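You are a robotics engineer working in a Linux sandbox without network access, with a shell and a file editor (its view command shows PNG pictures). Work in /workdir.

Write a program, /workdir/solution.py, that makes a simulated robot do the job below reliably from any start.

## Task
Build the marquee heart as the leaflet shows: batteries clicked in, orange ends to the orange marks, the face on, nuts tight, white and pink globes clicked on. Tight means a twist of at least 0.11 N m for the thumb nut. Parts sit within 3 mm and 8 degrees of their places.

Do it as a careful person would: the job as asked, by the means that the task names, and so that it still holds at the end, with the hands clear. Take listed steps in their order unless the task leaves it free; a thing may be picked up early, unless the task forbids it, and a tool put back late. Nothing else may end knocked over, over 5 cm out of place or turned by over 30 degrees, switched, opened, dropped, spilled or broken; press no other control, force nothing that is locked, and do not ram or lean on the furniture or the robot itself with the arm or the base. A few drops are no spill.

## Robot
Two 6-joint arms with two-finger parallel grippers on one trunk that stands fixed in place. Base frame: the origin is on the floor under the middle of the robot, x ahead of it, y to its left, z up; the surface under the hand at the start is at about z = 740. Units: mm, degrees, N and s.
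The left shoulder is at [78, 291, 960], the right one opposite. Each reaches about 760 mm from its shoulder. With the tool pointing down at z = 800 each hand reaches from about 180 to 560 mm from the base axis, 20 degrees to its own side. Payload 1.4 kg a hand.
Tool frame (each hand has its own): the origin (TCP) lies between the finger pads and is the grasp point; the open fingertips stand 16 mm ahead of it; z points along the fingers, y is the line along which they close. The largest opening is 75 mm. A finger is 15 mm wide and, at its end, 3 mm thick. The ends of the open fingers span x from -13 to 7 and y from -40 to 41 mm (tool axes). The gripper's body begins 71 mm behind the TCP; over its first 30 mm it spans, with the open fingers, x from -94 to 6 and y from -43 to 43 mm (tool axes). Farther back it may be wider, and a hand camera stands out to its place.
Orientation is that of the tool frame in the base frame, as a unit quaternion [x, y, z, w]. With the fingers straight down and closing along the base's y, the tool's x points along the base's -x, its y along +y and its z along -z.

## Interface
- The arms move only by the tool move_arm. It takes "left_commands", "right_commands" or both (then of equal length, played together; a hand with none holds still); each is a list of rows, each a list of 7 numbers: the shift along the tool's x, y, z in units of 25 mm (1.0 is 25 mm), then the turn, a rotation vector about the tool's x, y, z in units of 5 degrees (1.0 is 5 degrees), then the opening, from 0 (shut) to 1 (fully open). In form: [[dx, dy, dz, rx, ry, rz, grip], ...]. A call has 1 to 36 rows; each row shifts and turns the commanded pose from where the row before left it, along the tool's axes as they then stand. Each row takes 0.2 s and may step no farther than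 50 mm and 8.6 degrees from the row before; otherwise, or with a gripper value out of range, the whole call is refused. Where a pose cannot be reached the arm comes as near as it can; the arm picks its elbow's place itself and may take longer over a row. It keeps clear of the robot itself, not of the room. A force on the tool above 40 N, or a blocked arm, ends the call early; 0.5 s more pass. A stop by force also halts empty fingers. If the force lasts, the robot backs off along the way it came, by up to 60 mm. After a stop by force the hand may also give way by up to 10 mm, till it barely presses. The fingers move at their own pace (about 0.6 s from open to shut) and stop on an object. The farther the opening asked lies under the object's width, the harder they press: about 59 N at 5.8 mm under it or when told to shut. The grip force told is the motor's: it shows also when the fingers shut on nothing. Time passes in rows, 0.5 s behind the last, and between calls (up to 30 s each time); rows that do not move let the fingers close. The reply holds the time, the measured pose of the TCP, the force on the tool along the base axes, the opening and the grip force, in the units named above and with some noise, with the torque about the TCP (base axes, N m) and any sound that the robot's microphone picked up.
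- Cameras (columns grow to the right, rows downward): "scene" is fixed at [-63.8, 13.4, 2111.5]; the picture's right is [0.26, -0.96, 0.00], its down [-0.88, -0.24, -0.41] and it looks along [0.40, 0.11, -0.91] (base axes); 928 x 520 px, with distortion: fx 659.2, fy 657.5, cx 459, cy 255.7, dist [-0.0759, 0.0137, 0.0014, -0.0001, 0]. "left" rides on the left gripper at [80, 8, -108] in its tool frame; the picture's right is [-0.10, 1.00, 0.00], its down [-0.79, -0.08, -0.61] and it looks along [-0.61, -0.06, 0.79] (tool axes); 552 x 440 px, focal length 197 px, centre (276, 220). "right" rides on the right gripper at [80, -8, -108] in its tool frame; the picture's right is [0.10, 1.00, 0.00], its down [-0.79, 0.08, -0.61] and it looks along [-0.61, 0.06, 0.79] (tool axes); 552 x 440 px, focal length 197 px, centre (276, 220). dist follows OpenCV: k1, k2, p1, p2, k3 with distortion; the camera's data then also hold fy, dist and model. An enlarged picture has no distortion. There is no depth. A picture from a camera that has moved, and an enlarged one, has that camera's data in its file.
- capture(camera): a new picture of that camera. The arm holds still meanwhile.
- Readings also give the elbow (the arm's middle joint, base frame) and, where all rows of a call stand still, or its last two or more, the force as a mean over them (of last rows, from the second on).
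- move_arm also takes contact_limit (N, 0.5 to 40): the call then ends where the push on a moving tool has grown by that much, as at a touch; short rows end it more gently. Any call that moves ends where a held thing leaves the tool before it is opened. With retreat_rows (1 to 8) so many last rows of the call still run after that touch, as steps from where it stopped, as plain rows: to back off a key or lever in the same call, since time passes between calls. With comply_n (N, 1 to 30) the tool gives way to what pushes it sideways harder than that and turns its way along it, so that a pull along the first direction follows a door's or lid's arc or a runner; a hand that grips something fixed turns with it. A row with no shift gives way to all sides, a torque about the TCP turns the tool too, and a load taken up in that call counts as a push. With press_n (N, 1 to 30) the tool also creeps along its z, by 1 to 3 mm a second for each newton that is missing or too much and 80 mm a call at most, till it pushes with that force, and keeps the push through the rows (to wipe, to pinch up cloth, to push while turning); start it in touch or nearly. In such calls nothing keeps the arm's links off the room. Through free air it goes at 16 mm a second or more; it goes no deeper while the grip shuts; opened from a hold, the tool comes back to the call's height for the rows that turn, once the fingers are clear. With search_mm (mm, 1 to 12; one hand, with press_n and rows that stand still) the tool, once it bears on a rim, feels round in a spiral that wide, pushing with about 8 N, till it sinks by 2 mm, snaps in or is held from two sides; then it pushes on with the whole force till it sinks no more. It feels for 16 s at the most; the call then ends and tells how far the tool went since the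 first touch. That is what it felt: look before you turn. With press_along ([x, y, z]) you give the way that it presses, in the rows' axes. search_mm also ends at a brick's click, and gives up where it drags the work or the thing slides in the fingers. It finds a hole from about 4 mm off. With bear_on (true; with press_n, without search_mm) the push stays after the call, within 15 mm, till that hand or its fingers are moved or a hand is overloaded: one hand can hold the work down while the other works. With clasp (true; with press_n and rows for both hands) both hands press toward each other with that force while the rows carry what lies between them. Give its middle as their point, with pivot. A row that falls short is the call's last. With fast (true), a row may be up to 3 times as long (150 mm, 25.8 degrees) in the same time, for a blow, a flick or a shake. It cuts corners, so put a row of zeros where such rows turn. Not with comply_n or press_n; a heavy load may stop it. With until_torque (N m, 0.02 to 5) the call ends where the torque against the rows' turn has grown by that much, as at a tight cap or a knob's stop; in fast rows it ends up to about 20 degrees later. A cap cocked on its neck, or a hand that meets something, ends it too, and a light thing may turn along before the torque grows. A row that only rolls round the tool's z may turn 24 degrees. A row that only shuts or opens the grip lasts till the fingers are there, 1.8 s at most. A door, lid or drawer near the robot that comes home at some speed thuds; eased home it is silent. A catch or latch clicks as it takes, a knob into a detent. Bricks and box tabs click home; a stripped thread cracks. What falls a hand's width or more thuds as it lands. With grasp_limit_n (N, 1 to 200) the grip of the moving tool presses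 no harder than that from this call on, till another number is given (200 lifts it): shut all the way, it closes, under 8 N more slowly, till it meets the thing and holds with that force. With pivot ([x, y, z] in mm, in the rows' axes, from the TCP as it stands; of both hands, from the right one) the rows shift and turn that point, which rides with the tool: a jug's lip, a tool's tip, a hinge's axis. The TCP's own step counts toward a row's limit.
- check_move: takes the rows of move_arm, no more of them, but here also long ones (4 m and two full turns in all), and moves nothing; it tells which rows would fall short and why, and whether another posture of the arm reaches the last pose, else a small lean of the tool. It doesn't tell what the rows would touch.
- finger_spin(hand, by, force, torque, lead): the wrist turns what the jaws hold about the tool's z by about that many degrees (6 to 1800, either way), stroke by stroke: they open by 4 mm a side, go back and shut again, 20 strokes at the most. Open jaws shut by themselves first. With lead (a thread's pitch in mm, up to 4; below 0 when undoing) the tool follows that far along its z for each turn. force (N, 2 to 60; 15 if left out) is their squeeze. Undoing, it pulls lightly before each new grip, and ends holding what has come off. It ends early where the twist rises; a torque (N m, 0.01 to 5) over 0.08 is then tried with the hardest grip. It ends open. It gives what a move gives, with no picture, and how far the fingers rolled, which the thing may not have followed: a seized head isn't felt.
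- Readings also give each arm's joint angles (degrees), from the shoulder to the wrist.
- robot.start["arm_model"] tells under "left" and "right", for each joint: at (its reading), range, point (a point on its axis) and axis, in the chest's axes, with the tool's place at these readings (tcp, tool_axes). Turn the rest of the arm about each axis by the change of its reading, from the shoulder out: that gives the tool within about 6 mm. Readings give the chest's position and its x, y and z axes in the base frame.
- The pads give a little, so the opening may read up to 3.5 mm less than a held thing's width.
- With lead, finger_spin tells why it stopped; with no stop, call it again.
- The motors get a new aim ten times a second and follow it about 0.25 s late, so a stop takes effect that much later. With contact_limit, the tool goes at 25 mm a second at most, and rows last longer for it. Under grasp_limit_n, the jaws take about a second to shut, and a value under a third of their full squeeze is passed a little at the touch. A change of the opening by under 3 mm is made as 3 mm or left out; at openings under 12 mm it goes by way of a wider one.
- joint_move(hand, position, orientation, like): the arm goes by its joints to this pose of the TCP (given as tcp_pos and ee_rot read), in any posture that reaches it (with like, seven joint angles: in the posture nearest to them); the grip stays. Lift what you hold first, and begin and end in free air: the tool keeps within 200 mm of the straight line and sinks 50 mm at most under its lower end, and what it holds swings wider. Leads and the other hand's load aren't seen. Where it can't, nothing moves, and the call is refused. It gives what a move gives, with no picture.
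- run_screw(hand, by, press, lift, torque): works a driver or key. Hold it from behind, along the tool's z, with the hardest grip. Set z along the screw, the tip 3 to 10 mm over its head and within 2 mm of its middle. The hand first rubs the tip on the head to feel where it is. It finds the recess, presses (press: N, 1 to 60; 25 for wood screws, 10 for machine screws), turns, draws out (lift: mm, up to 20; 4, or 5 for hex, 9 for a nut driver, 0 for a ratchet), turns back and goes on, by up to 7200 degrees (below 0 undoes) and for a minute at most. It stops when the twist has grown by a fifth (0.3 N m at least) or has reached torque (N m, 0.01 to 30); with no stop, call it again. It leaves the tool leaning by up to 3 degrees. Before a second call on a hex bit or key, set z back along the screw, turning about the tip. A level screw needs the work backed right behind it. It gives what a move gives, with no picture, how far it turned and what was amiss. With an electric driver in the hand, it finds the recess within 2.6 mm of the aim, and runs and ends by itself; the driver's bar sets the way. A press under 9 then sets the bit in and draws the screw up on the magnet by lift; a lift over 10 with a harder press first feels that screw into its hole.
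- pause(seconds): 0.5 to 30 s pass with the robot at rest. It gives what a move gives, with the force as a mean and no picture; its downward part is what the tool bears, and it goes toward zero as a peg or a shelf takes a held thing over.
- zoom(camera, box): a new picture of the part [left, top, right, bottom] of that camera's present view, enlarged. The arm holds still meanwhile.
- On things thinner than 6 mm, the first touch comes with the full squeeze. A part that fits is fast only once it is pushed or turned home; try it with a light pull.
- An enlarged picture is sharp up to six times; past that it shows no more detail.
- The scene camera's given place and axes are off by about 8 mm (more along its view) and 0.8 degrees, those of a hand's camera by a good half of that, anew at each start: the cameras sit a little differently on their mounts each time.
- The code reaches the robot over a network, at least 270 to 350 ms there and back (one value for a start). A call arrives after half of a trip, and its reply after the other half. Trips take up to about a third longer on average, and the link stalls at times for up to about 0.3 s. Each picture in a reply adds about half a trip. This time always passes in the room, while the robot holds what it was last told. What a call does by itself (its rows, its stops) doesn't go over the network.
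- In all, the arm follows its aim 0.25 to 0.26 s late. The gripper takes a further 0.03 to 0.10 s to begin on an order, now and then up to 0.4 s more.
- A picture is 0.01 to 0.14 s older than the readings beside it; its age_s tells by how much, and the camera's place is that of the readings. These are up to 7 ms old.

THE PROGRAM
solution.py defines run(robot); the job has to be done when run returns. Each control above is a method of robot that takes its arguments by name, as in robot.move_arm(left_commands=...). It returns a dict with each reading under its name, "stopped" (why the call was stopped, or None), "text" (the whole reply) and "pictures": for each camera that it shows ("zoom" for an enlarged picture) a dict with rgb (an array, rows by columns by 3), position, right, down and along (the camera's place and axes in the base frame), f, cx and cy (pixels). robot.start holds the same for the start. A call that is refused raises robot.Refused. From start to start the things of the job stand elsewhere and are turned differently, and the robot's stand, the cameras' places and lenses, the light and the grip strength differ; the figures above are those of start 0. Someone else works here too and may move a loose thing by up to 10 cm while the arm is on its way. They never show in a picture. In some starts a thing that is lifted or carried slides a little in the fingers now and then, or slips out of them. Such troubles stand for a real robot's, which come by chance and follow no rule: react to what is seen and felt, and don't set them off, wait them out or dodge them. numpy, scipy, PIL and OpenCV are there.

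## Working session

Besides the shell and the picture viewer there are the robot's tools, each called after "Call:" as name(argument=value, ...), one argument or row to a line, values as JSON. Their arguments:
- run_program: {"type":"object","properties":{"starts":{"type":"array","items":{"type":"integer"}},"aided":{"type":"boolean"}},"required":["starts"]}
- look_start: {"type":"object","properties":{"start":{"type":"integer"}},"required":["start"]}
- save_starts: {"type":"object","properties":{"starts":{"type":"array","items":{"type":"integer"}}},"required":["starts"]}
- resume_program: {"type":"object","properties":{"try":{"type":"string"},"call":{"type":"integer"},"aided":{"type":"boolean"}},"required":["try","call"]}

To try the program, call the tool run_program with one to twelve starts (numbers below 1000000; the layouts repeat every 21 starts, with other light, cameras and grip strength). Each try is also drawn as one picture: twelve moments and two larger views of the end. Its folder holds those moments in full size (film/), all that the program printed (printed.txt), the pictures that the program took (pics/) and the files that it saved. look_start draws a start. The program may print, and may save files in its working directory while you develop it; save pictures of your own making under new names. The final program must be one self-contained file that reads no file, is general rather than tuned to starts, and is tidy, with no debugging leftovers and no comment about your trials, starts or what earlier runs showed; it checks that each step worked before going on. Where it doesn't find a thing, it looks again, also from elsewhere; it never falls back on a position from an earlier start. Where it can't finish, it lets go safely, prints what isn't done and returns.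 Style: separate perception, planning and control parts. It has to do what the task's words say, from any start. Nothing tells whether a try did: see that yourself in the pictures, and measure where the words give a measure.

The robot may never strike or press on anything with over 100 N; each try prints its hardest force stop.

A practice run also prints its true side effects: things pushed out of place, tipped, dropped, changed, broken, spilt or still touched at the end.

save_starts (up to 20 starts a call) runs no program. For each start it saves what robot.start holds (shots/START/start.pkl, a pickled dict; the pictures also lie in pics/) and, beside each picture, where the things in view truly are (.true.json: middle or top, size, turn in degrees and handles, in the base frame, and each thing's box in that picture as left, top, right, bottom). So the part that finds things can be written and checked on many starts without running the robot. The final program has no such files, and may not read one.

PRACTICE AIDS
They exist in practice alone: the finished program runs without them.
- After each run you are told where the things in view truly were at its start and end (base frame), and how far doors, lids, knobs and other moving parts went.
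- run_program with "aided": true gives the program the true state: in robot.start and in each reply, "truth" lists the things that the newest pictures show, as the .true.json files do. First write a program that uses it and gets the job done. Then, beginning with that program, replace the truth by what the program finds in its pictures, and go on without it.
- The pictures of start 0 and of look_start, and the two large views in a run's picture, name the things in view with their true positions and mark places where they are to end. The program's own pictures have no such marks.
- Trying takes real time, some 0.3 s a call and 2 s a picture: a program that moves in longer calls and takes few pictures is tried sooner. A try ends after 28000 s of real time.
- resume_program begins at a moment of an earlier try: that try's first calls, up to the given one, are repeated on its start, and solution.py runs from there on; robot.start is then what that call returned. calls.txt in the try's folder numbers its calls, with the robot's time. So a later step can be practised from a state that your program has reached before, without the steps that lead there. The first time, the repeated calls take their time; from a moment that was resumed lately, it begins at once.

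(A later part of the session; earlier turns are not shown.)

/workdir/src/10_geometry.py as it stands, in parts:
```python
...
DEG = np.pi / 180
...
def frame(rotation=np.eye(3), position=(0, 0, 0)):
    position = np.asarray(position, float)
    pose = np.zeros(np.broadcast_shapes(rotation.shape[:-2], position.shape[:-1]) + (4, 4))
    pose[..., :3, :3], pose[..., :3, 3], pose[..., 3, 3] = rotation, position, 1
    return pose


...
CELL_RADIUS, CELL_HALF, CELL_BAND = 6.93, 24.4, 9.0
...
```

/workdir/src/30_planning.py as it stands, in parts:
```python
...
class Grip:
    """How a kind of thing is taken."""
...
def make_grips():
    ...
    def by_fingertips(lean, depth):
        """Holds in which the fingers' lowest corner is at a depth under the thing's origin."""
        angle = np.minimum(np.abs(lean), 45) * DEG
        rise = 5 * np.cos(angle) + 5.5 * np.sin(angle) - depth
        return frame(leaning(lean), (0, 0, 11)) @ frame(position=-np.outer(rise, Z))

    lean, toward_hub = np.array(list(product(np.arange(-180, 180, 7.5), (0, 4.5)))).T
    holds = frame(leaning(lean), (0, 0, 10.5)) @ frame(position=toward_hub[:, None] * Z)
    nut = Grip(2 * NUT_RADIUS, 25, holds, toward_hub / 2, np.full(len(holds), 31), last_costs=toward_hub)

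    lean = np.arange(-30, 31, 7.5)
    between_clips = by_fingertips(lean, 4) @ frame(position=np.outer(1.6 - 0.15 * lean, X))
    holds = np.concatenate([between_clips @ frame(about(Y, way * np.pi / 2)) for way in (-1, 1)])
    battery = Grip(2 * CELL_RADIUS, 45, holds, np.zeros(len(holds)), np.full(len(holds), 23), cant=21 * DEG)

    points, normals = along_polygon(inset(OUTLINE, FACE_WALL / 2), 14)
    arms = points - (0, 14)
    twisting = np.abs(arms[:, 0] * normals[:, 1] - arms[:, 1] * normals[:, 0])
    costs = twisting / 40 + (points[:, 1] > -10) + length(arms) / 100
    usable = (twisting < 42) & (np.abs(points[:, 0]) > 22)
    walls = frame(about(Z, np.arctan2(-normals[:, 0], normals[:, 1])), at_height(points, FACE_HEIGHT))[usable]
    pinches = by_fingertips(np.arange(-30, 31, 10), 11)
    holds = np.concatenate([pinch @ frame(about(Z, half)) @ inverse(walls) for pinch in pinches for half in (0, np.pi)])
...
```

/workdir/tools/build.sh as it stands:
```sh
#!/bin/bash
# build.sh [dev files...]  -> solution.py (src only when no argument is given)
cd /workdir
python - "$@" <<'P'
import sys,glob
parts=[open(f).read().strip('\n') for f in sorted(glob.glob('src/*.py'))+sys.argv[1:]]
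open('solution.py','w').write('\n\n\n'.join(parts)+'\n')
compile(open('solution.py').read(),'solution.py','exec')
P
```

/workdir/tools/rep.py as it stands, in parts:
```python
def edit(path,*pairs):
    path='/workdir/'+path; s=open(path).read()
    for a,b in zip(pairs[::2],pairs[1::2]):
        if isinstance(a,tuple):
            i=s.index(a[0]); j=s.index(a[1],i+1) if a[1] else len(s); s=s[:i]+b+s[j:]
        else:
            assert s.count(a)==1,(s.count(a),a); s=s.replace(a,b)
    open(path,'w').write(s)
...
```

```bash
cd /workdir && sed -n 261,600p src/50_job.py
```

```text
    def let_go(self, gap):
        """Opens the fingers and draws the hand back."""
        self.arm.set_fingers(gap)
        self.held = None
        self.slide(shifted(self.arm.pose, 45 * way_out(self.arm.pose)), 8)

    def put_down(self, planned, pose, gap):
        """Sets the held thing down, turned as nearly to this pose as the room for the hand allows."""
        thing = self.held
        self.go(shifted(planned, 25 * Z))
        self.measure_hold()
        floor = TABLE + on_map(self.relief().heights, pos(pose))
        for share in (1, 0.7, 0.4, 0):
            tool = aligned(planned, self.hold, pose, ORIGIN, share)
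            corners = np.concatenate(Thing(thing.kind, tool @ self.hold).solids)
            tool = shifted(tool, (floor - corners[:, 2].min()) * Z)
            if self.has_room(tool, gap):
                break
        self.slide(shifted(tool, 5 * Z), 7)
        self.slide(shifted(tool, -3 * Z), 2.5, touching=True)
        thing.pose, thing.rests = tool @ self.hold, (*thing.rests[-2:], pose)
        self.let_go(gap)
        if thing.kind != "face":
            self.refresh(thing)

    def fetch(self, kind, seat):
        """Takes up a part in a hold that suits its seat. Returns the tool pose that puts it there."""
        scene, thing = self.scene, None
        for _ in range(10):
            thing = thing or self.choose(kind, pos(scene.box.pose @ seat))
            found = self.hover(thing, scene.box.pose @ seat)
            if not found:
                self.lose(thing, thing.centre)
                thing = None
                continue
            transfer, tool = found
            self.take(thing, transfer, tool)
            if transfer.last:
                return transfer.place
            self.put_down(transfer.place, transfer.target, transfer.gap)
        raise Failed("it can't be brought into a hold that suits its seat")

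    def bring_near(self):
        """Brings in the parts that lie at the very end of the arms' reach, before the heart is in the way."""
        for thing in list(self.scene.parts):
            if thing.tries < 2 and min(length((thing.centre - pos(model.base))[:2]) for model in self.models) > 675:
                thing.tries += 1
                found = self.hover(thing, None)
                if found:
                    transfer, tool = found
                    self.take(thing, transfer, tool)
                    self.put_down(transfer.place, transfer.target, transfer.gap)

    def choose(self, kind, seat):
        """A loose part of a kind: one that blocks the seat, else one little tried, on the heart, well seen, near."""
        scene = self.scene
        if kind in PARTS and all(part.tries > 1 for part in scene.loose(kind)):
            self.search(kind)
        if not scene.loose(kind):
            raise Failed("there is none to be found")
        thing = min(scene.loose(kind), key=lambda part: (
            length(part.centre - seat) > 25,
            part.tries - 2.5 * (part.centre[2] > TABLE + DECK) + (part.quality < 0.65),
            length(part.centre - scene.box.centre)))
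        thing.tries += 1
        return thing

    def recover(self):
        """After a failure: frees the hand, and finds again what has fallen or moved."""
        thing = self.held
        if thing:
            self.arm.set_fingers(0)
            if self.holding():
                self.slide(shifted(self.arm.pose, 25 * Z), 7)
                self.put_down(*self.taken_from)
            else:
                thing.pose = flat_on_table(self.arm.pose @ self.hold)
                self.let_go(max(self.arm.opening + 8, GRIPS[thing.kind].gaps.min()))
                if thing.kind != "face":
                    self.lose(thing, thing.centre + 14 * Z)
        if self.box_lost:
            self.scene.move_box(self.find_again(self.scene.box_looks, self.scene.box.centre))
            self.box_lost = False


@dataclass
class Step:
    name: str
    kind: str
    seat: np.ndarray  # the part's pose in the frame of the box
    part: Thing = None  # once it is on that seat
    presses: int = 0
    done: bool = False


def leaflet_steps():
    steps = [Step(f"battery {i + 1}", "battery", frame(position=at_height(holder, HOLDER_FLOOR + CELL_RADIUS)))
             for i, holder in enumerate(HOLDERS)]
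    steps.append(Step("the face", "face", frame(position=BOX_HEIGHT * Z)))
    for kind, places, foot in (("nut", STUDS, HUB_END), ("white globe", POSTS[::2], NECK_END),
                               ("pink globe", POSTS[1::2], NECK_END)):
        steps += [Step(f"{kind} {i + 1}", kind, frame(position=at_height(place, DECK + foot)))
                  for i, place in enumerate(places)]
    return steps


class Job(Workbench):
    """The steps of the leaflet, each checked before the next."""

    ATTEMPTS = 6

    def __init__(self, robot):
        super().__init__(robot)
        self.steps = leaflet_steps()

    def persist(self, name, action, *arguments):
        """Tries an action till it works, and returns what it gives."""
        for _ in range(self.ATTEMPTS):
            try:
                self.recover()
                return action(*arguments)
            except Failed as failure:
                print(f"{name}: {failure}")
        raise Failed(f"{name} didn't work in {self.ATTEMPTS} attempts")

    def prepare(self):
        for arm in self.arms:
            self.persist("tucking the arms in", arm.tuck_in)
        for step, direction in zip(self.steps, self.persist("taking stock", self.get_ready)):
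            step.seat = frame_along(direction, pos(step.seat))
        with suppress(Failed):
            self.persist("bringing far parts near", self.bring_near)

    def do(self, step):
        action = {"face": self.put_face_on, "nut": self.screw_nut_on}.get(step.kind, self.click_in)
        self.persist(step.name, action, step)
        step.done = True

    def offer(self, planned, seat, point, above, entered, aside):
        """Lowers the held part from a height above its seat till it is less than entered over it and aside from it.

        point is the point of the part that has to meet the seat. Returns the tool pose for the seated part.
        """
        self.go(shifted(planned, (above + 12) * Z))
        allowance = np.zeros(3)  # for the way in which the arm keeps missing
        for attempt in range(8):
            self.measure_hold()
            tool = aligned(planned, self.hold, self.measure_box() @ seat, point)
            correction = angle_between(axis_of(tool), axis_of(planned))
            if correction > 10 * DEG and not self.has_room(tool, self.arm.opening + 7):
                raise Failed("it has slid too far in the fingers")
            for _ in range(5):
                self.arm.follow([shifted(tool, allowance + (above + height) * Z) for height in (9, 9, 6, 3, 1, 0)])
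                miss = at_height(self.offset_from(tool, point), 0)
                if length(miss) < 1.3:
                    break
                allowance -= 0.5 * miss
            self.slide(shifted(tool, allowance - 2 * Z), 2, touching=True)
            self.arm.push(shifted(tool, self.offset_from(tool, point)[2] * Z), pos(self.hold), downward(1.5, 3))
            offset = self.offset_from(tool, point)
            if offset[2] < entered and length(offset[:2]) < aside + 2 * attempt:
                return tool
            allowance -= 0.4 * at_height(offset, 0).clip(-3, 3)
            self.slide(shifted(tool, (above + 12) * Z), 7)
        raise Failed("it doesn't find its seat")

    def offset_from(self, tool, point):
        return carry(self.arm.pose @ self.hold, point) - carry(tool @ self.hold, point)

    def leave(self, step):
        """Lets go of the held part on its seat."""
        step.part, self.held.seat = self.held, step.seat
        self.scene.move_box(self.scene.box.pose)
        self.let_go(max(GRIPS[step.kind].width + 7, 15))

    def take_back(self, step, why):
        """Counts a part that isn't on its seat as a loose one again."""
        step.part.seat, step.part = None, None
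        raise Failed(why)

    def inspect(self, step):
        """How far a part is from its seat, as a twist in the axes of the box."""
        box = self.measure_box()
        expected = box @ step.seat
        view = self.arm.look(np.concatenate(Thing(step.kind, expected).solids), 130)
        others = self.scene.solids_near(pos(expected), 70, but=[step.part])
        shape, spread = SHAPES[step.kind], spread_of(1.5, 2, 4, 4)
        seen = max((fit([view], shape, shifted(expected, height * Z), spread, others, reaches)
                    for height, reaches in ((0, (5, 3, 2, 1)), (0, (2, 1)), (2.5, (2, 1)), (5, (2, 1)))),
                   key=lambda sighting: sighting.merit)
        if seen.share < 0.4 and not has_colour(view, step.part):
            self.take_back(step, "it isn't on its seat")
        return (twist_between(expected, seen.pose).reshape(2, 3) @ rot(box)).ravel()

    def press(self, step, tool):
        """Presses the held part down, harder and harder, till it clicks. Returns whether it did."""
        arm, point = self.arm, pos(self.hold)
        step.presses += 1
        for force in (10, 17, 23, 28, 32, 36)[:(5 + step.presses) // 2]:
            arm.push(tool, point, downward(force - 3, force), 2)
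            if "snap" in arm.heard or length(arm.force) > 31:
                break
        arm.push(tool, point, downward(8, 3, 0), 2)
        return "snap" in arm.heard

    def click_in(self, step):
        if not step.part:
            planned = self.fetch(step.kind, step.seat)
            approach = (ORIGIN, 14, 9, 4) if step.kind == "battery" else (-NECK_END * Z, 13, 5, 6)
            self.arm.heard = ""
            if not any(self.press(step, self.offer(planned, step.seat, *approach)) for _ in range(2)):
                raise Failed("it doesn't click in")
            self.leave(step)
        self.inspect(step)

    def lay_face_on(self, step):
        planned = self.fetch("face", step.seat)
        aside = 60 * unit(at_height(self.scene.box.centre - pos(planned), 0)) + 45 * Z
        for _ in range(5):
            self.go(shifted(self.scene.box.pose @ step.seat @ inverse(self.hold), aside))
            self.measure_hold()
            goal = self.measure_box() @ step.seat
            self.slide(shifted(goal @ inverse(self.hold), 22 * Z))
            self.measure_hold()
            tool = goal @ inverse(self.hold)
            self.slide(shifted(tool, -2 * Z), 2, touching=True)
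            self.measure_hold()
            if carry(inverse(goal) @ self.arm.pose @ self.hold, at_height(POSTS, 0))[:, 2].max() < 4:
                break
            self.slide(shifted(tool, 30 * Z), 7)
        else:
            raise Failed("it doesn't go over the posts")
        self.leave(step)

    def put_face_on(self, step):
        if not step.part:
            self.lay_face_on(step)
        self.look_from(step.part.centre, 230)
        miss = self.inspect(step)
        if length(miss[:3]) > 3 or length(miss[3:]) > 2 * DEG:
            self.take_back(step, "it doesn't lie flat on the box")

    def screw_nut_on(self, step):
        if not step.part:
            planned = self.fetch("nut", step.seat)
            self.offer(planned, step.seat, -HUB_END * Z, 12, 9, 3.1)
            self.leave(step)
        miss = self.inspect(step)
        if length(miss[:2]) > 3.5 or miss[2] < -2.5 or length(miss[3:5]) > 12 * DEG:
            self.take_back(step, "it isn't on its stud, hub down")
        self.tighten(step, np.clip(miss[2], 0, THREAD_LENGTH))
        if self.inspect(step)[2] > 1.5:
            raise Failed("it is tight before it is down")

    def tighten(self, step, height):
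        """Turns a nut down from a height over its seat, stroke by stroke, till it has twice been felt tight."""
        number, planned = plan_stroke(self.models, self.relief(step.part), step.part.pose)
        self.use(self.arms[number])
        arm, centre = self.arm, step.part.centre
        point = carry(inverse(planned[0]), centre)
        self.go(shifted(planned[0], 22 * Z), STROKE_GAP)
        friction = self.twist(shifted(planned[:5], 22 * Z), point, 0)
        arm.follow(shifted(planned[4::-1], 22 * Z))
        arm.settle(shifted(planned[0], 18 * Z), point)
        box, twist, times_tight = self.measure_box(), 0, 0
        try:
            while times_tight < 2:
                if height < -6:
                    raise Failed("it doesn't get tight")
                stroke = shifted(planned, pos(box @ step.seat) + max(height, 0) * Z - centre)
                if twist > SNUG or height < -3:
                    turns, torque = self.turn_nut(stroke[:6], point, 45, 12, 1, friction + FIRM)
                elif height < 1:
                    turns, torque = self.turn_nut(stroke, point, 28, 8, 7, friction + SNUG)
                else:
                    turns, torque = self.turn_nut(stroke, point, 14, 5, len(stroke), friction + SNUG)
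                before, box = box, self.measure_box()
                height, twist = height - THREAD_PITCH * turns, torque - friction
                must_be_down = height < -3 or twist_between(before, box)[5] < -3 * DEG
                times_tight += twist > (TIGHT if must_be_down else FIRM)
        finally:
            self.let_go(STROKE_GAP)

    def turn_nut(self, stroke, point, squeeze, press, rows, enough):
        """One stroke there and back. The torque is felt every so many rows, and the stroke ends when it is enough.

        Returns the turns made and the highest torque.
        """
        arm, torque = self.arm, -np.inf
        self.slide(stroke[0], 4, touching=True)
        arm.set_fingers(0, grasp_limit_n=squeeze)
        if abs(arm.opening - 2 * NUT_RADIUS) > 3.5:
            raise Failed("it isn't between the fingers")
        for piece in np.split(np.arange(len(stroke)), range(max(rows, 3), len(stroke), rows)):
            torque, last = max(torque, self.twist(stroke[piece], point, press)), piece[-1]
            if torque > enough:
                break
        arm.push(stroke[last], point, downward(2, 0))
        arm.set_fingers(STROKE_GAP)
        arm.follow(stroke[last::-1])
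        return (last - 1.5) * STROKE_STEP / 360, torque

    def twist(self, poses, point, press):
        """Turns the hand while it presses down. Returns the torque against a clockwise turn."""
        self.arm.push(poses, point, downward(*[press] * len(poses)))
        return self.arm.torque[2]

    def look_over(self):
        """A last look at the heart: a globe that is gone from its seat is to be done again."""
        self.look_from(self.scene.box.centre + DECK * Z, 260)
        self.measure_box()
        view = self.arm.look(carry(self.scene.box.pose, at_height(OUTLINE, DECK + NECK_END)))
        for step in self.steps:
            if "globe" in step.kind and view.shows(step.part.centre) and not has_colour(view, step.part):
                step.part.seat, step.part, step.done = None, None, False

    def build(self):
        self.prepare()
        for _ in range(3):
            undone = [step for step in self.steps if not step.done]
            for step in undone:
                self.do(step)
            if undone:
                self.persist("the last look", self.look_over)

    def finish(self):
        """Puts back what is in the hand and takes the hand away."""
        self.persist("clearing the hands", self.park)


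def run(robot):
    job = Job(robot)
    for stage in (job.build, job.finish):
        try:
            stage()
        except Failed as failure:
            print(f"Giving up: {failure}")
    undone = [step.name for step in job.steps if not step.done]
    print("Not done: " + ", ".join(undone) if undone else "The heart is built.")
```

```bash
cd /workdir && cat /tmp/t14.py; cat tools/batt.py; cat dev/log.py
```

```text
exec(open('/workdir/dev/load.py').read())
for h,l in zip(GRIPS['battery'].holds,np.arange(-30,31,7.5)):
    a=axis_of(h)[[0,2]]; a=a*np.sign(a[0]); dn=np.array([-a[1],a[0]])
    zs=np.linspace(16,0,33); P=np.r_[np.c_[np.full(33,5.8),zs],np.c_[-4.5-.85*(16-zs),zs],np.c_[np.linspace(-4.5,5.8,20),np.full(20,16)]]-pos(h)[[0,2]]
    al,de=P@a,P@dn; k=de>-4.1; print(l,np.degrees(np.arcsin(-a[1])).round(),pos(h),al[k].min().round(1),al[k].max().round(1),de.max().round(1))
import glob,re,sys,numpy as np
num=lambda s:np.array(re.findall(r'-?\d+\.?\d*',s),float)
R=[]
for d in sorted(sum((glob.glob(f'/workdir/runs/{b}_*') for b in sys.argv[1:]),[])):
    L=open(d+'/dbg.txt').read().split('\n'); step=''
    for i,l in enumerate(L):
        if '=====' in l: step=l.split('=====')[1].split('call')[0].strip()
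        if 'batt' not in step: continue
        if ' plan ' in l: arm=l.split('battery')[1][1]; pl=num(l.split('place')[1])
        if ' hold ' in l and 'ax' in l: h=num(l.split('hold')[1])
        if ' offset ' in l: o=num(l.split('offset')[1])
        if ' push ' in l and num(l.split('push')[1])[2]==-10:
            f=0
            for x in L[i-1:i+9]:
                if ' push ' in x and num(x.split('push')[1])[2]==0: break
                if 'snap' in x: f=-num(L[L.index(x)+1].split('push')[1])[2]
            a=h[[3,5]]; a=a*np.sign(a[0]); dn=np.array([-a[1],a[0]])
            zs=np.linspace(16,0,33); P=np.r_[np.c_[np.full(33,5.8),zs],np.c_[-4.5-.85*(16-zs),zs],np.c_[np.linspace(-4.5,5.8,20),np.full(20,16)]]-h[[0,2]]
            al,de=P@a,P@dn; k=de>-4.1
            ins=[num(x.split('inspect')[1])[0] for x in L[i:i+14] if 'inspect' in x]
            R.append((al[k].min(),f"{d[-3:]} b{step[-1]} {arm} f{f:2.0f} x{h[0]:4.1f} z{h[2]:4.1f} lean{np.degrees(np.arcsin(-a[1])):4.0f} or{np.sign(h[3]):2.0f} back{al[k].min():5.1f} front{al[k].max():5.1f} dep{de.max():4.1f} oz{o[2]:4.1f}"+(' <<<' if f==0 or f>20 else '')))
R.sort()
for i in range(0,len(R),2): print(*(r[1].ljust(80) for r in R[i:i+2]))
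import pickle, time, traceback
np.set_printoptions(precision=2,suppress=True,linewidth=200)
LOG=[]; TAG=[None]
def dbg(*a):
    with open('dbg.txt','a') as f: _print(f'[{len(LOG)-1}]',*a,file=f)
class Log:
    def __init__(s,robot): s.r=robot; s.start=robot.start; s.Refused=robot.Refused; s.add('start',{},robot.start)
    def add(s,n,k,r):
        d=dict(r); d['pictures']={c:{a:b for a,b in p.items() if a!='rgb'} for c,p in (r.get('pictures') or {}).items()}
        LOG.append(dict(name=n,args=k,reply=d,tag=TAG[0],real=time.time()))
        if r.get('stopped'): dbg('STOPPED',r['stopped'])
        for key in r:
            if 'sound' in key or 'heard' in key: dbg('SOUND',r[key])
        if len(LOG)%50==0: s.save()
    def __getattr__(s,n):
        def f(**k):
            r=getattr(s.r,n)(**k); s.add(n,k,r); return r
        return f
    def save(s): pickle.dump(LOG,open('log.pkl','wb'))
_note=Arm.note
def _note2(s,r): s.reply=r; _note(s,r)
Arm.note=_note2
_look=Arm.look
def _look2(s,*a,**k):
    v=_look(s,*a,**k); v.n=len(LOG)-1
    LOG[-1]['view']=dict(hand=s.hand,q=v.q,slack=v.slack,opening=v.opening,errors=s.model.errors.copy()); return v
Arm.look=_look2
_follow=Arm.follow
def _follow2(s,poses,*a,**k):
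    r=_follow(s,poses,*a,**k); e=twist_between(np.asarray(poses)[-1],s.pose)
    LOG[-1]['move']=dict(hand=s.hand,miss=e,friction=s.friction.copy(),aim=s.aim,q=s.q,pose=s.pose,goal=np.asarray(poses)[-1]); return r
Arm.follow=_follow2
import io,zlib,base64
class _P(pickle.Pickler):
    def persistent_id(s,o):
        if isinstance(o,type) and globals().get(o.__name__) is o and o.__module__==Log.__module__: return o.__name__
        if isinstance(o,Log): return '@robot'
        if isinstance(o,dict) and o and isinstance(next(iter(o)),View): return '@list'
def thaw(b,robot=None):
    class U(pickle.Unpickler):
        def persistent_load(s,k): return robot if k=='@robot' else {} if k=='@list' else globals()[k]
    j=U(io.BytesIO(zlib.decompress(b))).load()
    for t in j.scene.things: t.views={}
    return j
_do=Job.do
def _do2(s,step):
    if step.done: return
    f=io.BytesIO(); _P(f).dump(s); open(f'state_{CALL0+len(LOG)-1}.bin','wb').write(zlib.compress(f.getvalue()))
    dbg('=====',step.name,'call',CALL0+len(LOG)-1,'t',s.arm.reply['time']); _do(s,step)
Job.do=_do2
CALL0=0; STATE=None
_print=print
def print(*a): _print(*a); dbg('PRINT',*a)
_run=run
def run(robot):
    robot=Log(robot)
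    if STATE:
        Job.__init__=lambda s,r:s.__dict__.update(thaw(base64.b64decode(STATE),r).__dict__); Job.prepare=lambda s:None
    try: globals().get('main',_run)(robot)
    except Exception as e: dbg(traceback.format_exc()); print("CRASH",repr(e))
    finally: robot.save()
def brief(P): return f'{pos(P).round(1)} ax {axis_of(P).round(3)}'
def _wrap(cls,name,after):
    f=getattr(cls,name,None)
    if f is None: return
    def g(s,*a,**k):
        r=f(s,*a,**k); after(s,r,*a,**k); return r
    setattr(cls,name,g)
def _truth(kind,c):
    T=[t for t in LOG[-1]['reply'].get('truth') or [] if kind in t['name']]
    if T: t=min(T,key=lambda t:length(c-t['centre'])); return f"true {t['centre']} tilt {t['tilt']} yaw {t['yaw']}"
    return ''
_wrap(Workbench,'refresh',lambda s,r,t:dbg('refresh',t.kind,r,brief(t.pose),f'q{t.quality:.2f}',len(t.views),_truth(t.kind,t.centre)))
_wrap(Workbench,'measure_hold',lambda s,r,*a:dbg('hold',brief(s.hold),r and f'q{r.share:.2f} n{r.count}',_truth(s.held.kind,pos(s.arm.pose))))
_wrap(Workbench,'measure',lambda s,r,k,p,*a:dbg('measure',k,(twist_between(p,r.pose)/[1,1,1,DEG,DEG,DEG]).round(2),f'q{r.share:.2f} n{r.count}'))
_wrap(Arm,'set_fingers',lambda s,r,g,**k:dbg('fingers',g,'->',s.opening,s.reply[s.hand+'_grasp_force']))
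_wrap(Arm,'push',lambda s,r,P,pt,W,*a,**k:dbg('push',W[-1],'off',(carry(s.pose,pt)-carry(np.reshape(P,(-1,4,4))[-1],pt)).round(1),'F',s.force,'M',s.torque,'w',s.opening))
_wrap(Arm,'settle',lambda s,r,P,pt,*a,**k:dbg('settle',(carry(s.pose,pt)-carry(P,pt)).round(2),(twist_between(P,s.pose)[3:]/DEG).round(2)))

_wrap(Workbench,'plan',lambda s,r,t,*a:r and dbg('plan',t.kind,'LR'[r.arm],'pick',brief(r.pick),'place',brief(r.place),'last' if r.last else f'rest az {r.target[2,2]:.0f}'))
_wrap(Workbench,'get_ready',lambda s,r:dbg('stock',r,[(t.kind[0],*t.centre.round().astype(int).tolist(),round(float(t.axis[2]),1),round(float(t.quality),2)) for t in s.scene.parts]))
_wrap(Workbench,'search',lambda s,r,k,*a:dbg('SEARCH',k,a,[t.centre.round().tolist() for t in s.scene.loose(k)]))
_wrap(Job,'inspect',lambda s,r,st,*a:dbg('inspect',(r/[1,1,1,DEG,DEG,DEG]).round(1),_truth(st.kind,st.part.centre)))
_wrap(Job,'offset_from',lambda s,r,*a:dbg('offset',r.round(1)))
_init=Failed.__init__
def _init2(s,*a): _init(s,*a); dbg('FAILED',*a,'<',' '.join(f.name for f in traceback.extract_stack()[-2:-12:-1] if f.name!='g'))
Failed.__init__=_init2
```

```bash
cd /workdir && python tools/batt.py 021 022 023 024 | cut -c1-170; cat dev/load.py | head -40
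```

```text
430 b2 R f 0 x 3.3 z11.4 lean  29 or 1 back -9.8 front  5.1 dep 5.2 oz 4.8 <<<   430 b2 R f 0 x 3.3 z11.5 lean  29 or 1 back -9.7 front  5.1 dep 5.1 oz 5.3 <<<  
430 b2 R f 0 x 4.0 z12.3 lean  29 or 1 back -9.7 front  4.2 dep 4.1 oz 6.0 <<<   434 b1 L f10 x 2.4 z12.0 lean  23 or-1 back -9.5 front  5.3 dep 5.0 oz 4.6      
433 b2 L f10 x 2.6 z12.4 lean  24 or-1 back -9.2 front  5.3 dep 4.6 oz 4.9       428 b2 L f10 x 3.3 z12.1 lean  32 or-1 back -9.2 front  5.4 dep 4.6 oz 4.9      
433 b1 L f10 x 2.9 z12.7 lean  24 or-1 back -9.2 front  5.0 dep 4.2 oz 4.3       430 b2 R f10 x 4.2 z14.8 lean  22 or 1 back -9.2 front  3.3 dep 1.7 oz 5.6      
335 b2 L f17 x-2.1 z12.0 lean   1 or-1 back -9.2 front  7.9 dep 4.1 oz 4.3       227 b1 L f17 x-1.5 z10.9 lean   9 or-1 back -8.9 front  8.0 dep 6.1 oz 8.5      
434 b2 L f10 x 2.1 z11.2 lean  31 or-1 back -8.9 front  6.6 dep 6.0 oz 6.8       438 b1 L f10 x 1.3 z11.2 lean  24 or-1 back -8.9 front  6.6 dep 6.2 oz 5.7      
331 b1 L f10 x-1.9 z12.0 lean   2 or-1 back -8.9 front  7.8 dep 4.2 oz 4.2       430 b1 L f10 x 1.2 z11.1 lean  24 or-1 back -8.8 front  6.7 dep 6.3 oz 4.3      
330 b1 L f23 x-2.5 z11.5 lean   2 or-1 back -8.7 front  8.4 dep 4.7 oz 7.6 <<<   210 b1 L f10 x-1.7 z12.6 lean   2 or-1 back -8.6 front  7.6 dep 3.6 oz 3.5      
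319 b2 L f10 x-4.0 z11.7 lean  -7 or-1 back -8.6 front 10.2 dep 4.3 oz 3.7       425 b1 L f10 x 1.1 z11.5 lean  24 or-1 back -8.6 front  6.9 dep 6.0 oz 4.9      
321 b2 L f10 x-2.2 z12.2 lean   2 or-1 back -8.5 front  8.2 dep 4.1 oz 4.3       425 b2 L f10 x 1.0 z11.7 lean  24 or-1 back -8.5 front  6.9 dep 5.9 oz 5.0      
423 b1 L f17 x 1.8 z12.4 lean  25 or-1 back -8.5 front  6.1 dep 5.0 oz 5.3       422 b1 L f10 x-1.2 z12.0 lean   9 or-1 back -8.3 front  7.7 dep 5.1 oz 4.9      
423 b2 L f10 x 2.4 z13.3 lean  24 or-1 back -8.3 front  5.5 dep 3.9 oz 4.7       429 b1 L f17 x 2.3 z13.4 lean  25 or-1 back -8.2 front  5.7 dep 3.8 oz 4.4      
421 b2 L f10 x 2.2 z13.7 lean  24 or-1 back -8.0 front  5.6 dep 3.6 oz 4.2       421 b1 L f10 x 1.5 z13.2 lean  24 or-1 back -7.8 front  6.4 dep 4.3 oz 4.8      
211 b2 L f10 x-0.7 z11.9 lean  16 or-1 back -7.8 front  7.8 dep 5.7 oz 4.7       428 b1 L f17 x 0.7 z12.7 lean  21 or-1 back -7.7 front  7.0 dep 4.9 oz 7.5      
438 b2 L f10 x 0.3 z12.0 lean  24 or-1 back -7.7 front  7.7 dep 5.9 oz 4.8       432 b1 L f10 x 0.3 z12.1 lean  24 or-1 back -7.6 front  7.7 dep 5.8 oz 4.6      
432 b2 L f10 x 0.5 z13.6 lean  17 or-1 back -7.5 front  6.7 dep 3.9 oz 4.1       217 b1 L f10 x-0.4 z13.6 lean  11 or-1 back -7.4 front  7.0 dep 3.5 oz 4.5      
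319 b1 L f10 x-2.7 z13.3 lean   1 or-1 back -7.2 front  8.6 dep 2.9 oz 4.5       211 b1 L f17 x-0.5 z12.9 lean  17 or-1 back -7.1 front  7.8 dep 4.8 oz 7.9      
331 b2 L f10 x-4.1 z11.5 lean   2 or-1 back -7.1 front 10.1 dep 4.9 oz 4.2       335 b2 L f 0 x-5.2 z10.7 lean  -0 or-1 back -6.9 front 11.0 dep 5.3 oz 8.8 <<<  
335 b2 L f 0 x-5.2 z10.7 lean  -0 or-1 back -6.9 front 11.0 dep 5.3 oz 8.9 <<<   332 b1 L f10 x-3.2 z13.1 lean   1 or-1 back -6.8 front  9.0 dep 3.0 oz 5.2      
333 b1 L f10 x-1.3 z12.7 lean  16 or-1 back -6.7 front  8.6 dep 5.2 oz 5.0       315 b1 L f10 x-2.3 z14.5 lean   2 or-1 back -6.3 front  8.2 dep 1.7 oz 3.9      
326 b1 L f10 x-0.9 z12.6 lean  24 or-1 back -6.3 front  9.0 dep 5.8 oz 6.0       321 b1 L f10 x-4.1 z12.7 lean   2 or-1 back -6.2 front 10.0 dep 3.6 oz 4.2      
213 b2 L f10 x 0.5 z13.2 lean  32 or-1 back -6.2 front  8.6 dep 5.2 oz 5.6       227 b2 L f10 x-1.2 z14.7 lean   9 or-1 back -6.2 front  7.8 dep 2.4 oz 5.3      
335 b1 L f10 x-1.6 z14.6 lean   9 or-1 back -6.2 front  8.1 dep 2.5 oz 4.4       326 b2 L f10 x 0.9 z14.8 lean  25 or-1 back -6.1 front  7.1 dep 3.1 oz 4.4      
213 b1 L f10 x-3.1 z11.5 lean  16 or-1 back -6.1 front 10.3 dep 6.7 oz 5.2       212 b1 L f10 x-2.9 z12.9 lean  10 or-1 back -6.0 front  9.5 dep 4.6 oz 5.1      
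422 b2 L f10 x-1.0 z15.2 lean   9 or-1 back -6.0 front  7.4 dep 1.8 oz 5.1       217 b2 L f17 x 0.7 z13.8 lean  32 or-1 back -6.0 front  8.5 dep 4.6 oz 6.6      
322 b2 L f10 x-1.0 z14.3 lean  18 or-1 back -5.6 front  8.4 dep 3.7 oz 4.5       330 b2 L f17 x-3.4 z14.3 lean   3 or-1 back -5.6 front  9.4 dep 2.2 oz 5.2      
322 b1 L f10 x-2.8 z12.5 lean  17 or-1 back -5.5 front 10.1 dep 5.9 oz 4.7       429 b2 L f10 x-0.7 z14.9 lean  19 or-1 back -5.4 front  8.2 dep 3.1 oz 5.0      
332 b2 L f17 x-3.9 z12.8 lean   9 or-1 back -5.2 front 10.5 dep 4.7 oz 5.2       221 b1 L f17 x-1.1 z14.3 lean  24 or-1 back -4.9 front  9.3 dep 4.4 oz 7.4      
223 b2 L f17 x-1.3 z15.3 lean  17 or-1 back -4.9 front  8.6 dep 2.7 oz 4.9       420 b1 L f10 x-3.8 z14.5 lean   3 or-1 back -4.8 front  9.8 dep 2.0 oz 4.6      
318 b1 L f10 x-3.1 z13.3 lean  17 or-1 back -4.8 front 10.5 dep 5.2 oz 4.9       318 b2 L f17 x-0.1 z14.7 lean  32 or-1 back -4.8 front  9.3 dep 4.2 oz 4.5      
333 b2 L f10 x-1.9 z15.1 lean  16 or-1 back -4.6 front  9.0 dep 2.9 oz 5.0       334 b1 L f10 x-1.9 z14.1 lean  25 or-1 back -4.4 front 10.2 dep 5.0 oz 5.0      
219 b1 L f10 x-1.8 z15.2 lean  17 or-1 back -4.3 front  9.2 dep 3.0 oz 4.6       219 b2 L f10 x-0.7 z14.8 lean  32 or-1 back -4.3 front 10.2 dep 4.5 oz 4.2      
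334 b2 L f10 x-3.2 z13.6 lean  17 or-1 back -4.2 front 10.7 dep 5.0 oz 5.0       215 b1 L f10 x-1.6 z15.8 lean  17 or-1 back -4.1 front  8.9 dep 2.4 oz 4.8      
224 b1 L f10 x-1.4 z15.2 lean  24 or-1 back -4.1 front  9.7 dep 3.7 oz 5.0       420 b2 L f10 x-2.1 z16.8 lean   9 or-1 back -4.0 front  8.7 dep 0.5 oz 5.6      
221 b2 L f10 x-0.4 z15.7 lean  32 or-1 back -3.9 front  9.6 dep 3.5 oz 4.7       223 b1 L f10 x-3.5 z14.4 lean  16 or-1 back -3.6 front 10.9 dep 4.1 oz 3.6      
215 b2 L f17 x-1.5 z17.7 lean  16 or-1 back -2.9 front  8.7 dep 0.4 oz 4.5       224 b2 L f10 x-3.4 z14.9 lean  24 or-1 back -2.8 front 11.8 dep 4.7 oz 5.1      
212 b2 L f10 x-4.1 z16.2 lean   9 or-1 back -2.4 front 10.6 dep 1.3 oz 5.0       335 b2 L f 0 x-7.1 z13.8 lean   2 or-1 back -2.4 front 13.0 dep 2.6 oz 6.5 <<<  
335 b2 L f 0 x-7.1 z13.9 lean   2 or-1 back -2.3 front 13.1 dep 2.6 oz 6.5 <<<   210 b2 L f28 x-6.4 z14.3 lean  10 or-1 back -1.8 front 13.1 dep 3.8 oz 6.7 <<<  
315 b2 L f10 x-4.4 z17.9 lean   1 or-1 back -1.7 front 10.3 dep-1.7 oz 4.4      
import glob as _g
for _f in sorted(_g.glob('/workdir/src/*.py')): exec(compile(open(_f).read(),_f,'exec'))
import pickle, json, time, os, sys
from PIL import Image
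np.set_printoptions(precision=2,suppress=True,linewidth=200)
def load_run(run,calibrated=False):
    d='/workdir/runs/'+run; log=pickle.load(open(d+'/log.pkl','rb')); st=log[0]['reply']
    models={h:ArmModel(h,st) for h in ('left','right')}; views=[]
    for n,e in enumerate(log):
        if 'view' in e:
            if calibrated is True or calibrated is False or n in calibrated: views.append(load_view(run,log,n,None if calibrated else models))
    return log,models,views
def load_view(run,log,n,models=None):
    e=log[n]; w=e['view']; (k,p),=e['reply']['pictures'].items(); p=dict(p)
    files=sorted((f for f in os.listdir(f'/workdir/runs/{run}/pics') if f.endswith('.png')),key=lambda f:int(f.split('_')[0]))
    files=[f for f in files if int(f.split('_')[0])>0]; i=sum(len(x['reply']['pictures']) for x in log[1:n])
    p['rgb']=np.array(Image.open(f'/workdir/runs/{run}/pics/{files[i]}'))
    if models: m=models[w['hand']]
    else: m=ArmModel(w['hand'],log[0]['reply']); m.errors=w['errors']
    v=View(p,grey_of(np.array(Image.open(f'/workdir/runs/{run}/pics/000_{m.hand}.png'))),m,w['q'],w['slack'],w['opening']); v.n=n; v.tag=e['tag']; v.truth=e['reply'].get('truth'); v.run=run; return v
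def sheet(images,out,cols=3,scale=1.0):
    h,w=images[0].shape[:2]; images=[np.ascontiguousarray(i if i.ndim==3 else np.dstack([i]*3)).astype(np.uint8) for i in images]
    images=[cv2.resize(i,(int(w*scale),int(h*scale)),interpolation=cv2.INTER_AREA) for i in images]
    images+=[images[0]*0]*(-len(images)%cols)
    Image.fromarray(np.vstack([np.hstack(images[i:i+cols]) for i in range(0,len(images),cols)])).save(out)
RUNS=['011_start%d'%s for s in (0,3,8,17,26,31,35)]
def draw(v,items,others=()):
    im=np.ascontiguousarray(v.rgb.copy())
    for kind,pose in items:
        p,n,w=SHAPES[kind].edges(v,pose,others)
        for u in v.project(p): cv2.circle(im,tuple(np.round(u*8).astype(int)),8,(0,255,0),-1,cv2.LINE_AA,3)
    return im
def true_heart(log,name):
    t=[t for t in log[0]['reply']['truth'] if name in t['name']][0]
    return frame(about(Z,t['yaw']*DEG),at_height(t['centre'],TABLE))
def calib_run(r):
    log,M,V=load_run(r); S={'box':[],'face':[]}; raw=[]
    for v in V:
        if v.tag in('box','face'):
            s=find_heart(v,v.tag,pos(true_heart(log,v.tag)),120); raw.append(round(s.share,2))
```

```bash
cd /workdir && python - <<'P'
import sys; sys.path.insert(0,'/workdir/tools'); from rep import *
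edit(PL,"between_clips = by_fingertips(lean, 4) @ frame(position=np.outer(1.6 - 0.15 * lean, X))","between_clips = by_fingertips(lean, 3.5) @ frame(position=np.outer(2.2 - 0.085 * lean, X))",
"    battery = Grip(2 * CELL_RADIUS, 45, holds, np.zeros(len(holds)), np.full(len(holds), 23), cant=21 * DEG)\n",
"    battery = Grip(2 * CELL_RADIUS, 45, holds, np.zeros(len(holds)), np.full(len(holds), 23), cant=21 * DEG,\n                   last_costs=np.tile(np.maximum(-lean, 0) / 6, 2))\n")
P
python /tmp/t14.py; tools/build.sh dev/log.py; awk 'length>120{print FILENAME": "FNR}' src/*.py; python -m pyflakes --version 2>/dev/null; cat dev/dry.py | head -50; cat /tmp/t3.py
```

```text
-30.0 -30.0 [-5.9   0.   11.73] -16.4 12.3 3.0
-22.5 -22.0 [-5.03  0.   12.4 ] -12.1 11.4 3.1
-15.0 -15.0 [-4.07  0.   12.76] -9.8 10.4 3.2
-7.5 -7.0 [-3.1   0.   12.79] -8.8 9.2 3.4
0.0 0.0 [-2.2  0.  12.5] -8.7 8.0 3.5
7.5 8.0 [-1.27  0.   13.36] -7.5 7.6 3.5
15.0 15.0 [-0.18  0.   13.9 ] -7.0 7.2 3.6
22.5 23.0 [ 0.97  0.   14.09] -7.0 6.8 3.6
30.0 30.0 [ 2.09  0.   13.93] -7.2 6.4 3.7
# dry run of the built solution.py with perception and physics stubbed out: dry.py START...
import sys,os,pickle,json,time
exec(compile(open('/workdir/solution.py').read(),'solution.py','exec')); os.makedirs('/tmp/dry'+sys.argv[1],exist_ok=True); os.chdir('/tmp/dry'+sys.argv[1]); os.system('rm -f /tmp/dry%s/*'%sys.argv[1]+'')
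exec(open('/workdir/dev/mock.py').read().split('\n',1)[1])
N=[0,0]; JOB=[None]
def command(s,aims,hold,**o):
    rows=s.rows_through(aims); N[0]+=1; N[1]+=len(rows)+hold+4
    assert (length(rows[:,:3])<=2).all() and (length(rows[:,3:])<=1.72).all()
    if len(aims) and s.model.leeway(s.model.forward(np.array(aims))).min()<-1.5: sys.stdout.write(' LIMIT%.0f'%s.model.leeway(s.model.forward(np.array(aims))).min())
    s.aim=[s.aim,*aims][-1]; s.heard+='snap'; s.lim=o.get('grasp_limit_n',getattr(s,'lim',0)); return {'time':0,s.hand+'_grasp_force':0}
def note(s,r):
    s.reply=r; h=JOB[0] and JOB[0].held; s.opening=max(s.grip*75,GRIPS[h.kind if h else 'nut'].width if s.grip==0 else 0); s.force=np.zeros(3); s.torque=np.array([0,0,.3*(s.grip==0 and s.lim>20)])
def follow(s,poses,touching=False):
    q=s.joints_for(poses); s.note(s.command(q,1)); s.q=q[-1]; s.slack=np.zeros(6)
Arm.command,Arm.note,Arm.follow=command,note,follow
def look(s,points=None,least=184):
    if points is not None: zoom_box(s.model,s.lens,s.pose,points,least)
    N[0]+=1; return View(s.robot.start['pictures'][s.hand],s.tint,s.model,s.q,s.slack,s.opening)
Arm.look=look
def fit(views,shape,guess,*a,**k): return Sighting(views[-1],None,guess,None,100,1.)
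def spots(*a): return []
Scene.identify=lambda s,views,kind,spot,*a,**k: Thing(kind,min(JOB[0].scene.parts,key=lambda t:length(t.centre-spot)).pose,1.)
def has_colour(*a): return True
def locate_heart(views,kind,*a): return (JOB[0].scene.face if kind=='face' else JOB[0].scene.box).pose
def get_ready(B):
    JOB[0]=B; B.scene=S; S.front=int(GRID[S.open_table][:,0].min())
    for k,a in enumerate((Z,at_height(circle(7)[s%7],0),Z)): S.parts.append(Thing('nut',frame_along(a,free_spots(S,B.relief())[k+1][0]+10*Z)))
    return [X,X]
Workbench.get_ready=get_ready
class R: Refused=KeyError
for s in map(int,sys.argv[1:]):
    S,_,R.start=layout(s); JOB[0]=None; N[:]=0,0; t0=time.time(); sys.stdout.write(f'{s}: '); run(R); sys.stdout.write(f'   calls {N[0]} sim {N[1]*.2:.0f}s cpu {time.time()-t0:.0f}s\n')
exec(open('/workdir/dev/load.py').read())
for r in sys.argv[1:]:
    st=states(r)
    for k in (0,6):
        if k>=len(st): continue
        j=thaw(st[k]); S=j.scene
        out=[]
        for kind,si in (('white globe',6),('pink globe',12)):
            for g in S.loose(kind):
                d=min(length((g.centre-pos(m.base))[:2]) for m in j.models)
                if d<520 and length(g.centre[:2])<600: continue
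                try: t=j.plan(g,S.box.pose@j.steps[si].seat)
                except Failed as e: t=str(e)
                out.append((kind[0],g.centre.round().tolist(),g.axis.round(1).tolist(),int(d),t if not isinstance(t,Transfer) else (int(t.arm),bool(t.last))))
        print(r,k)
        for o in out: print('   ',o)
```

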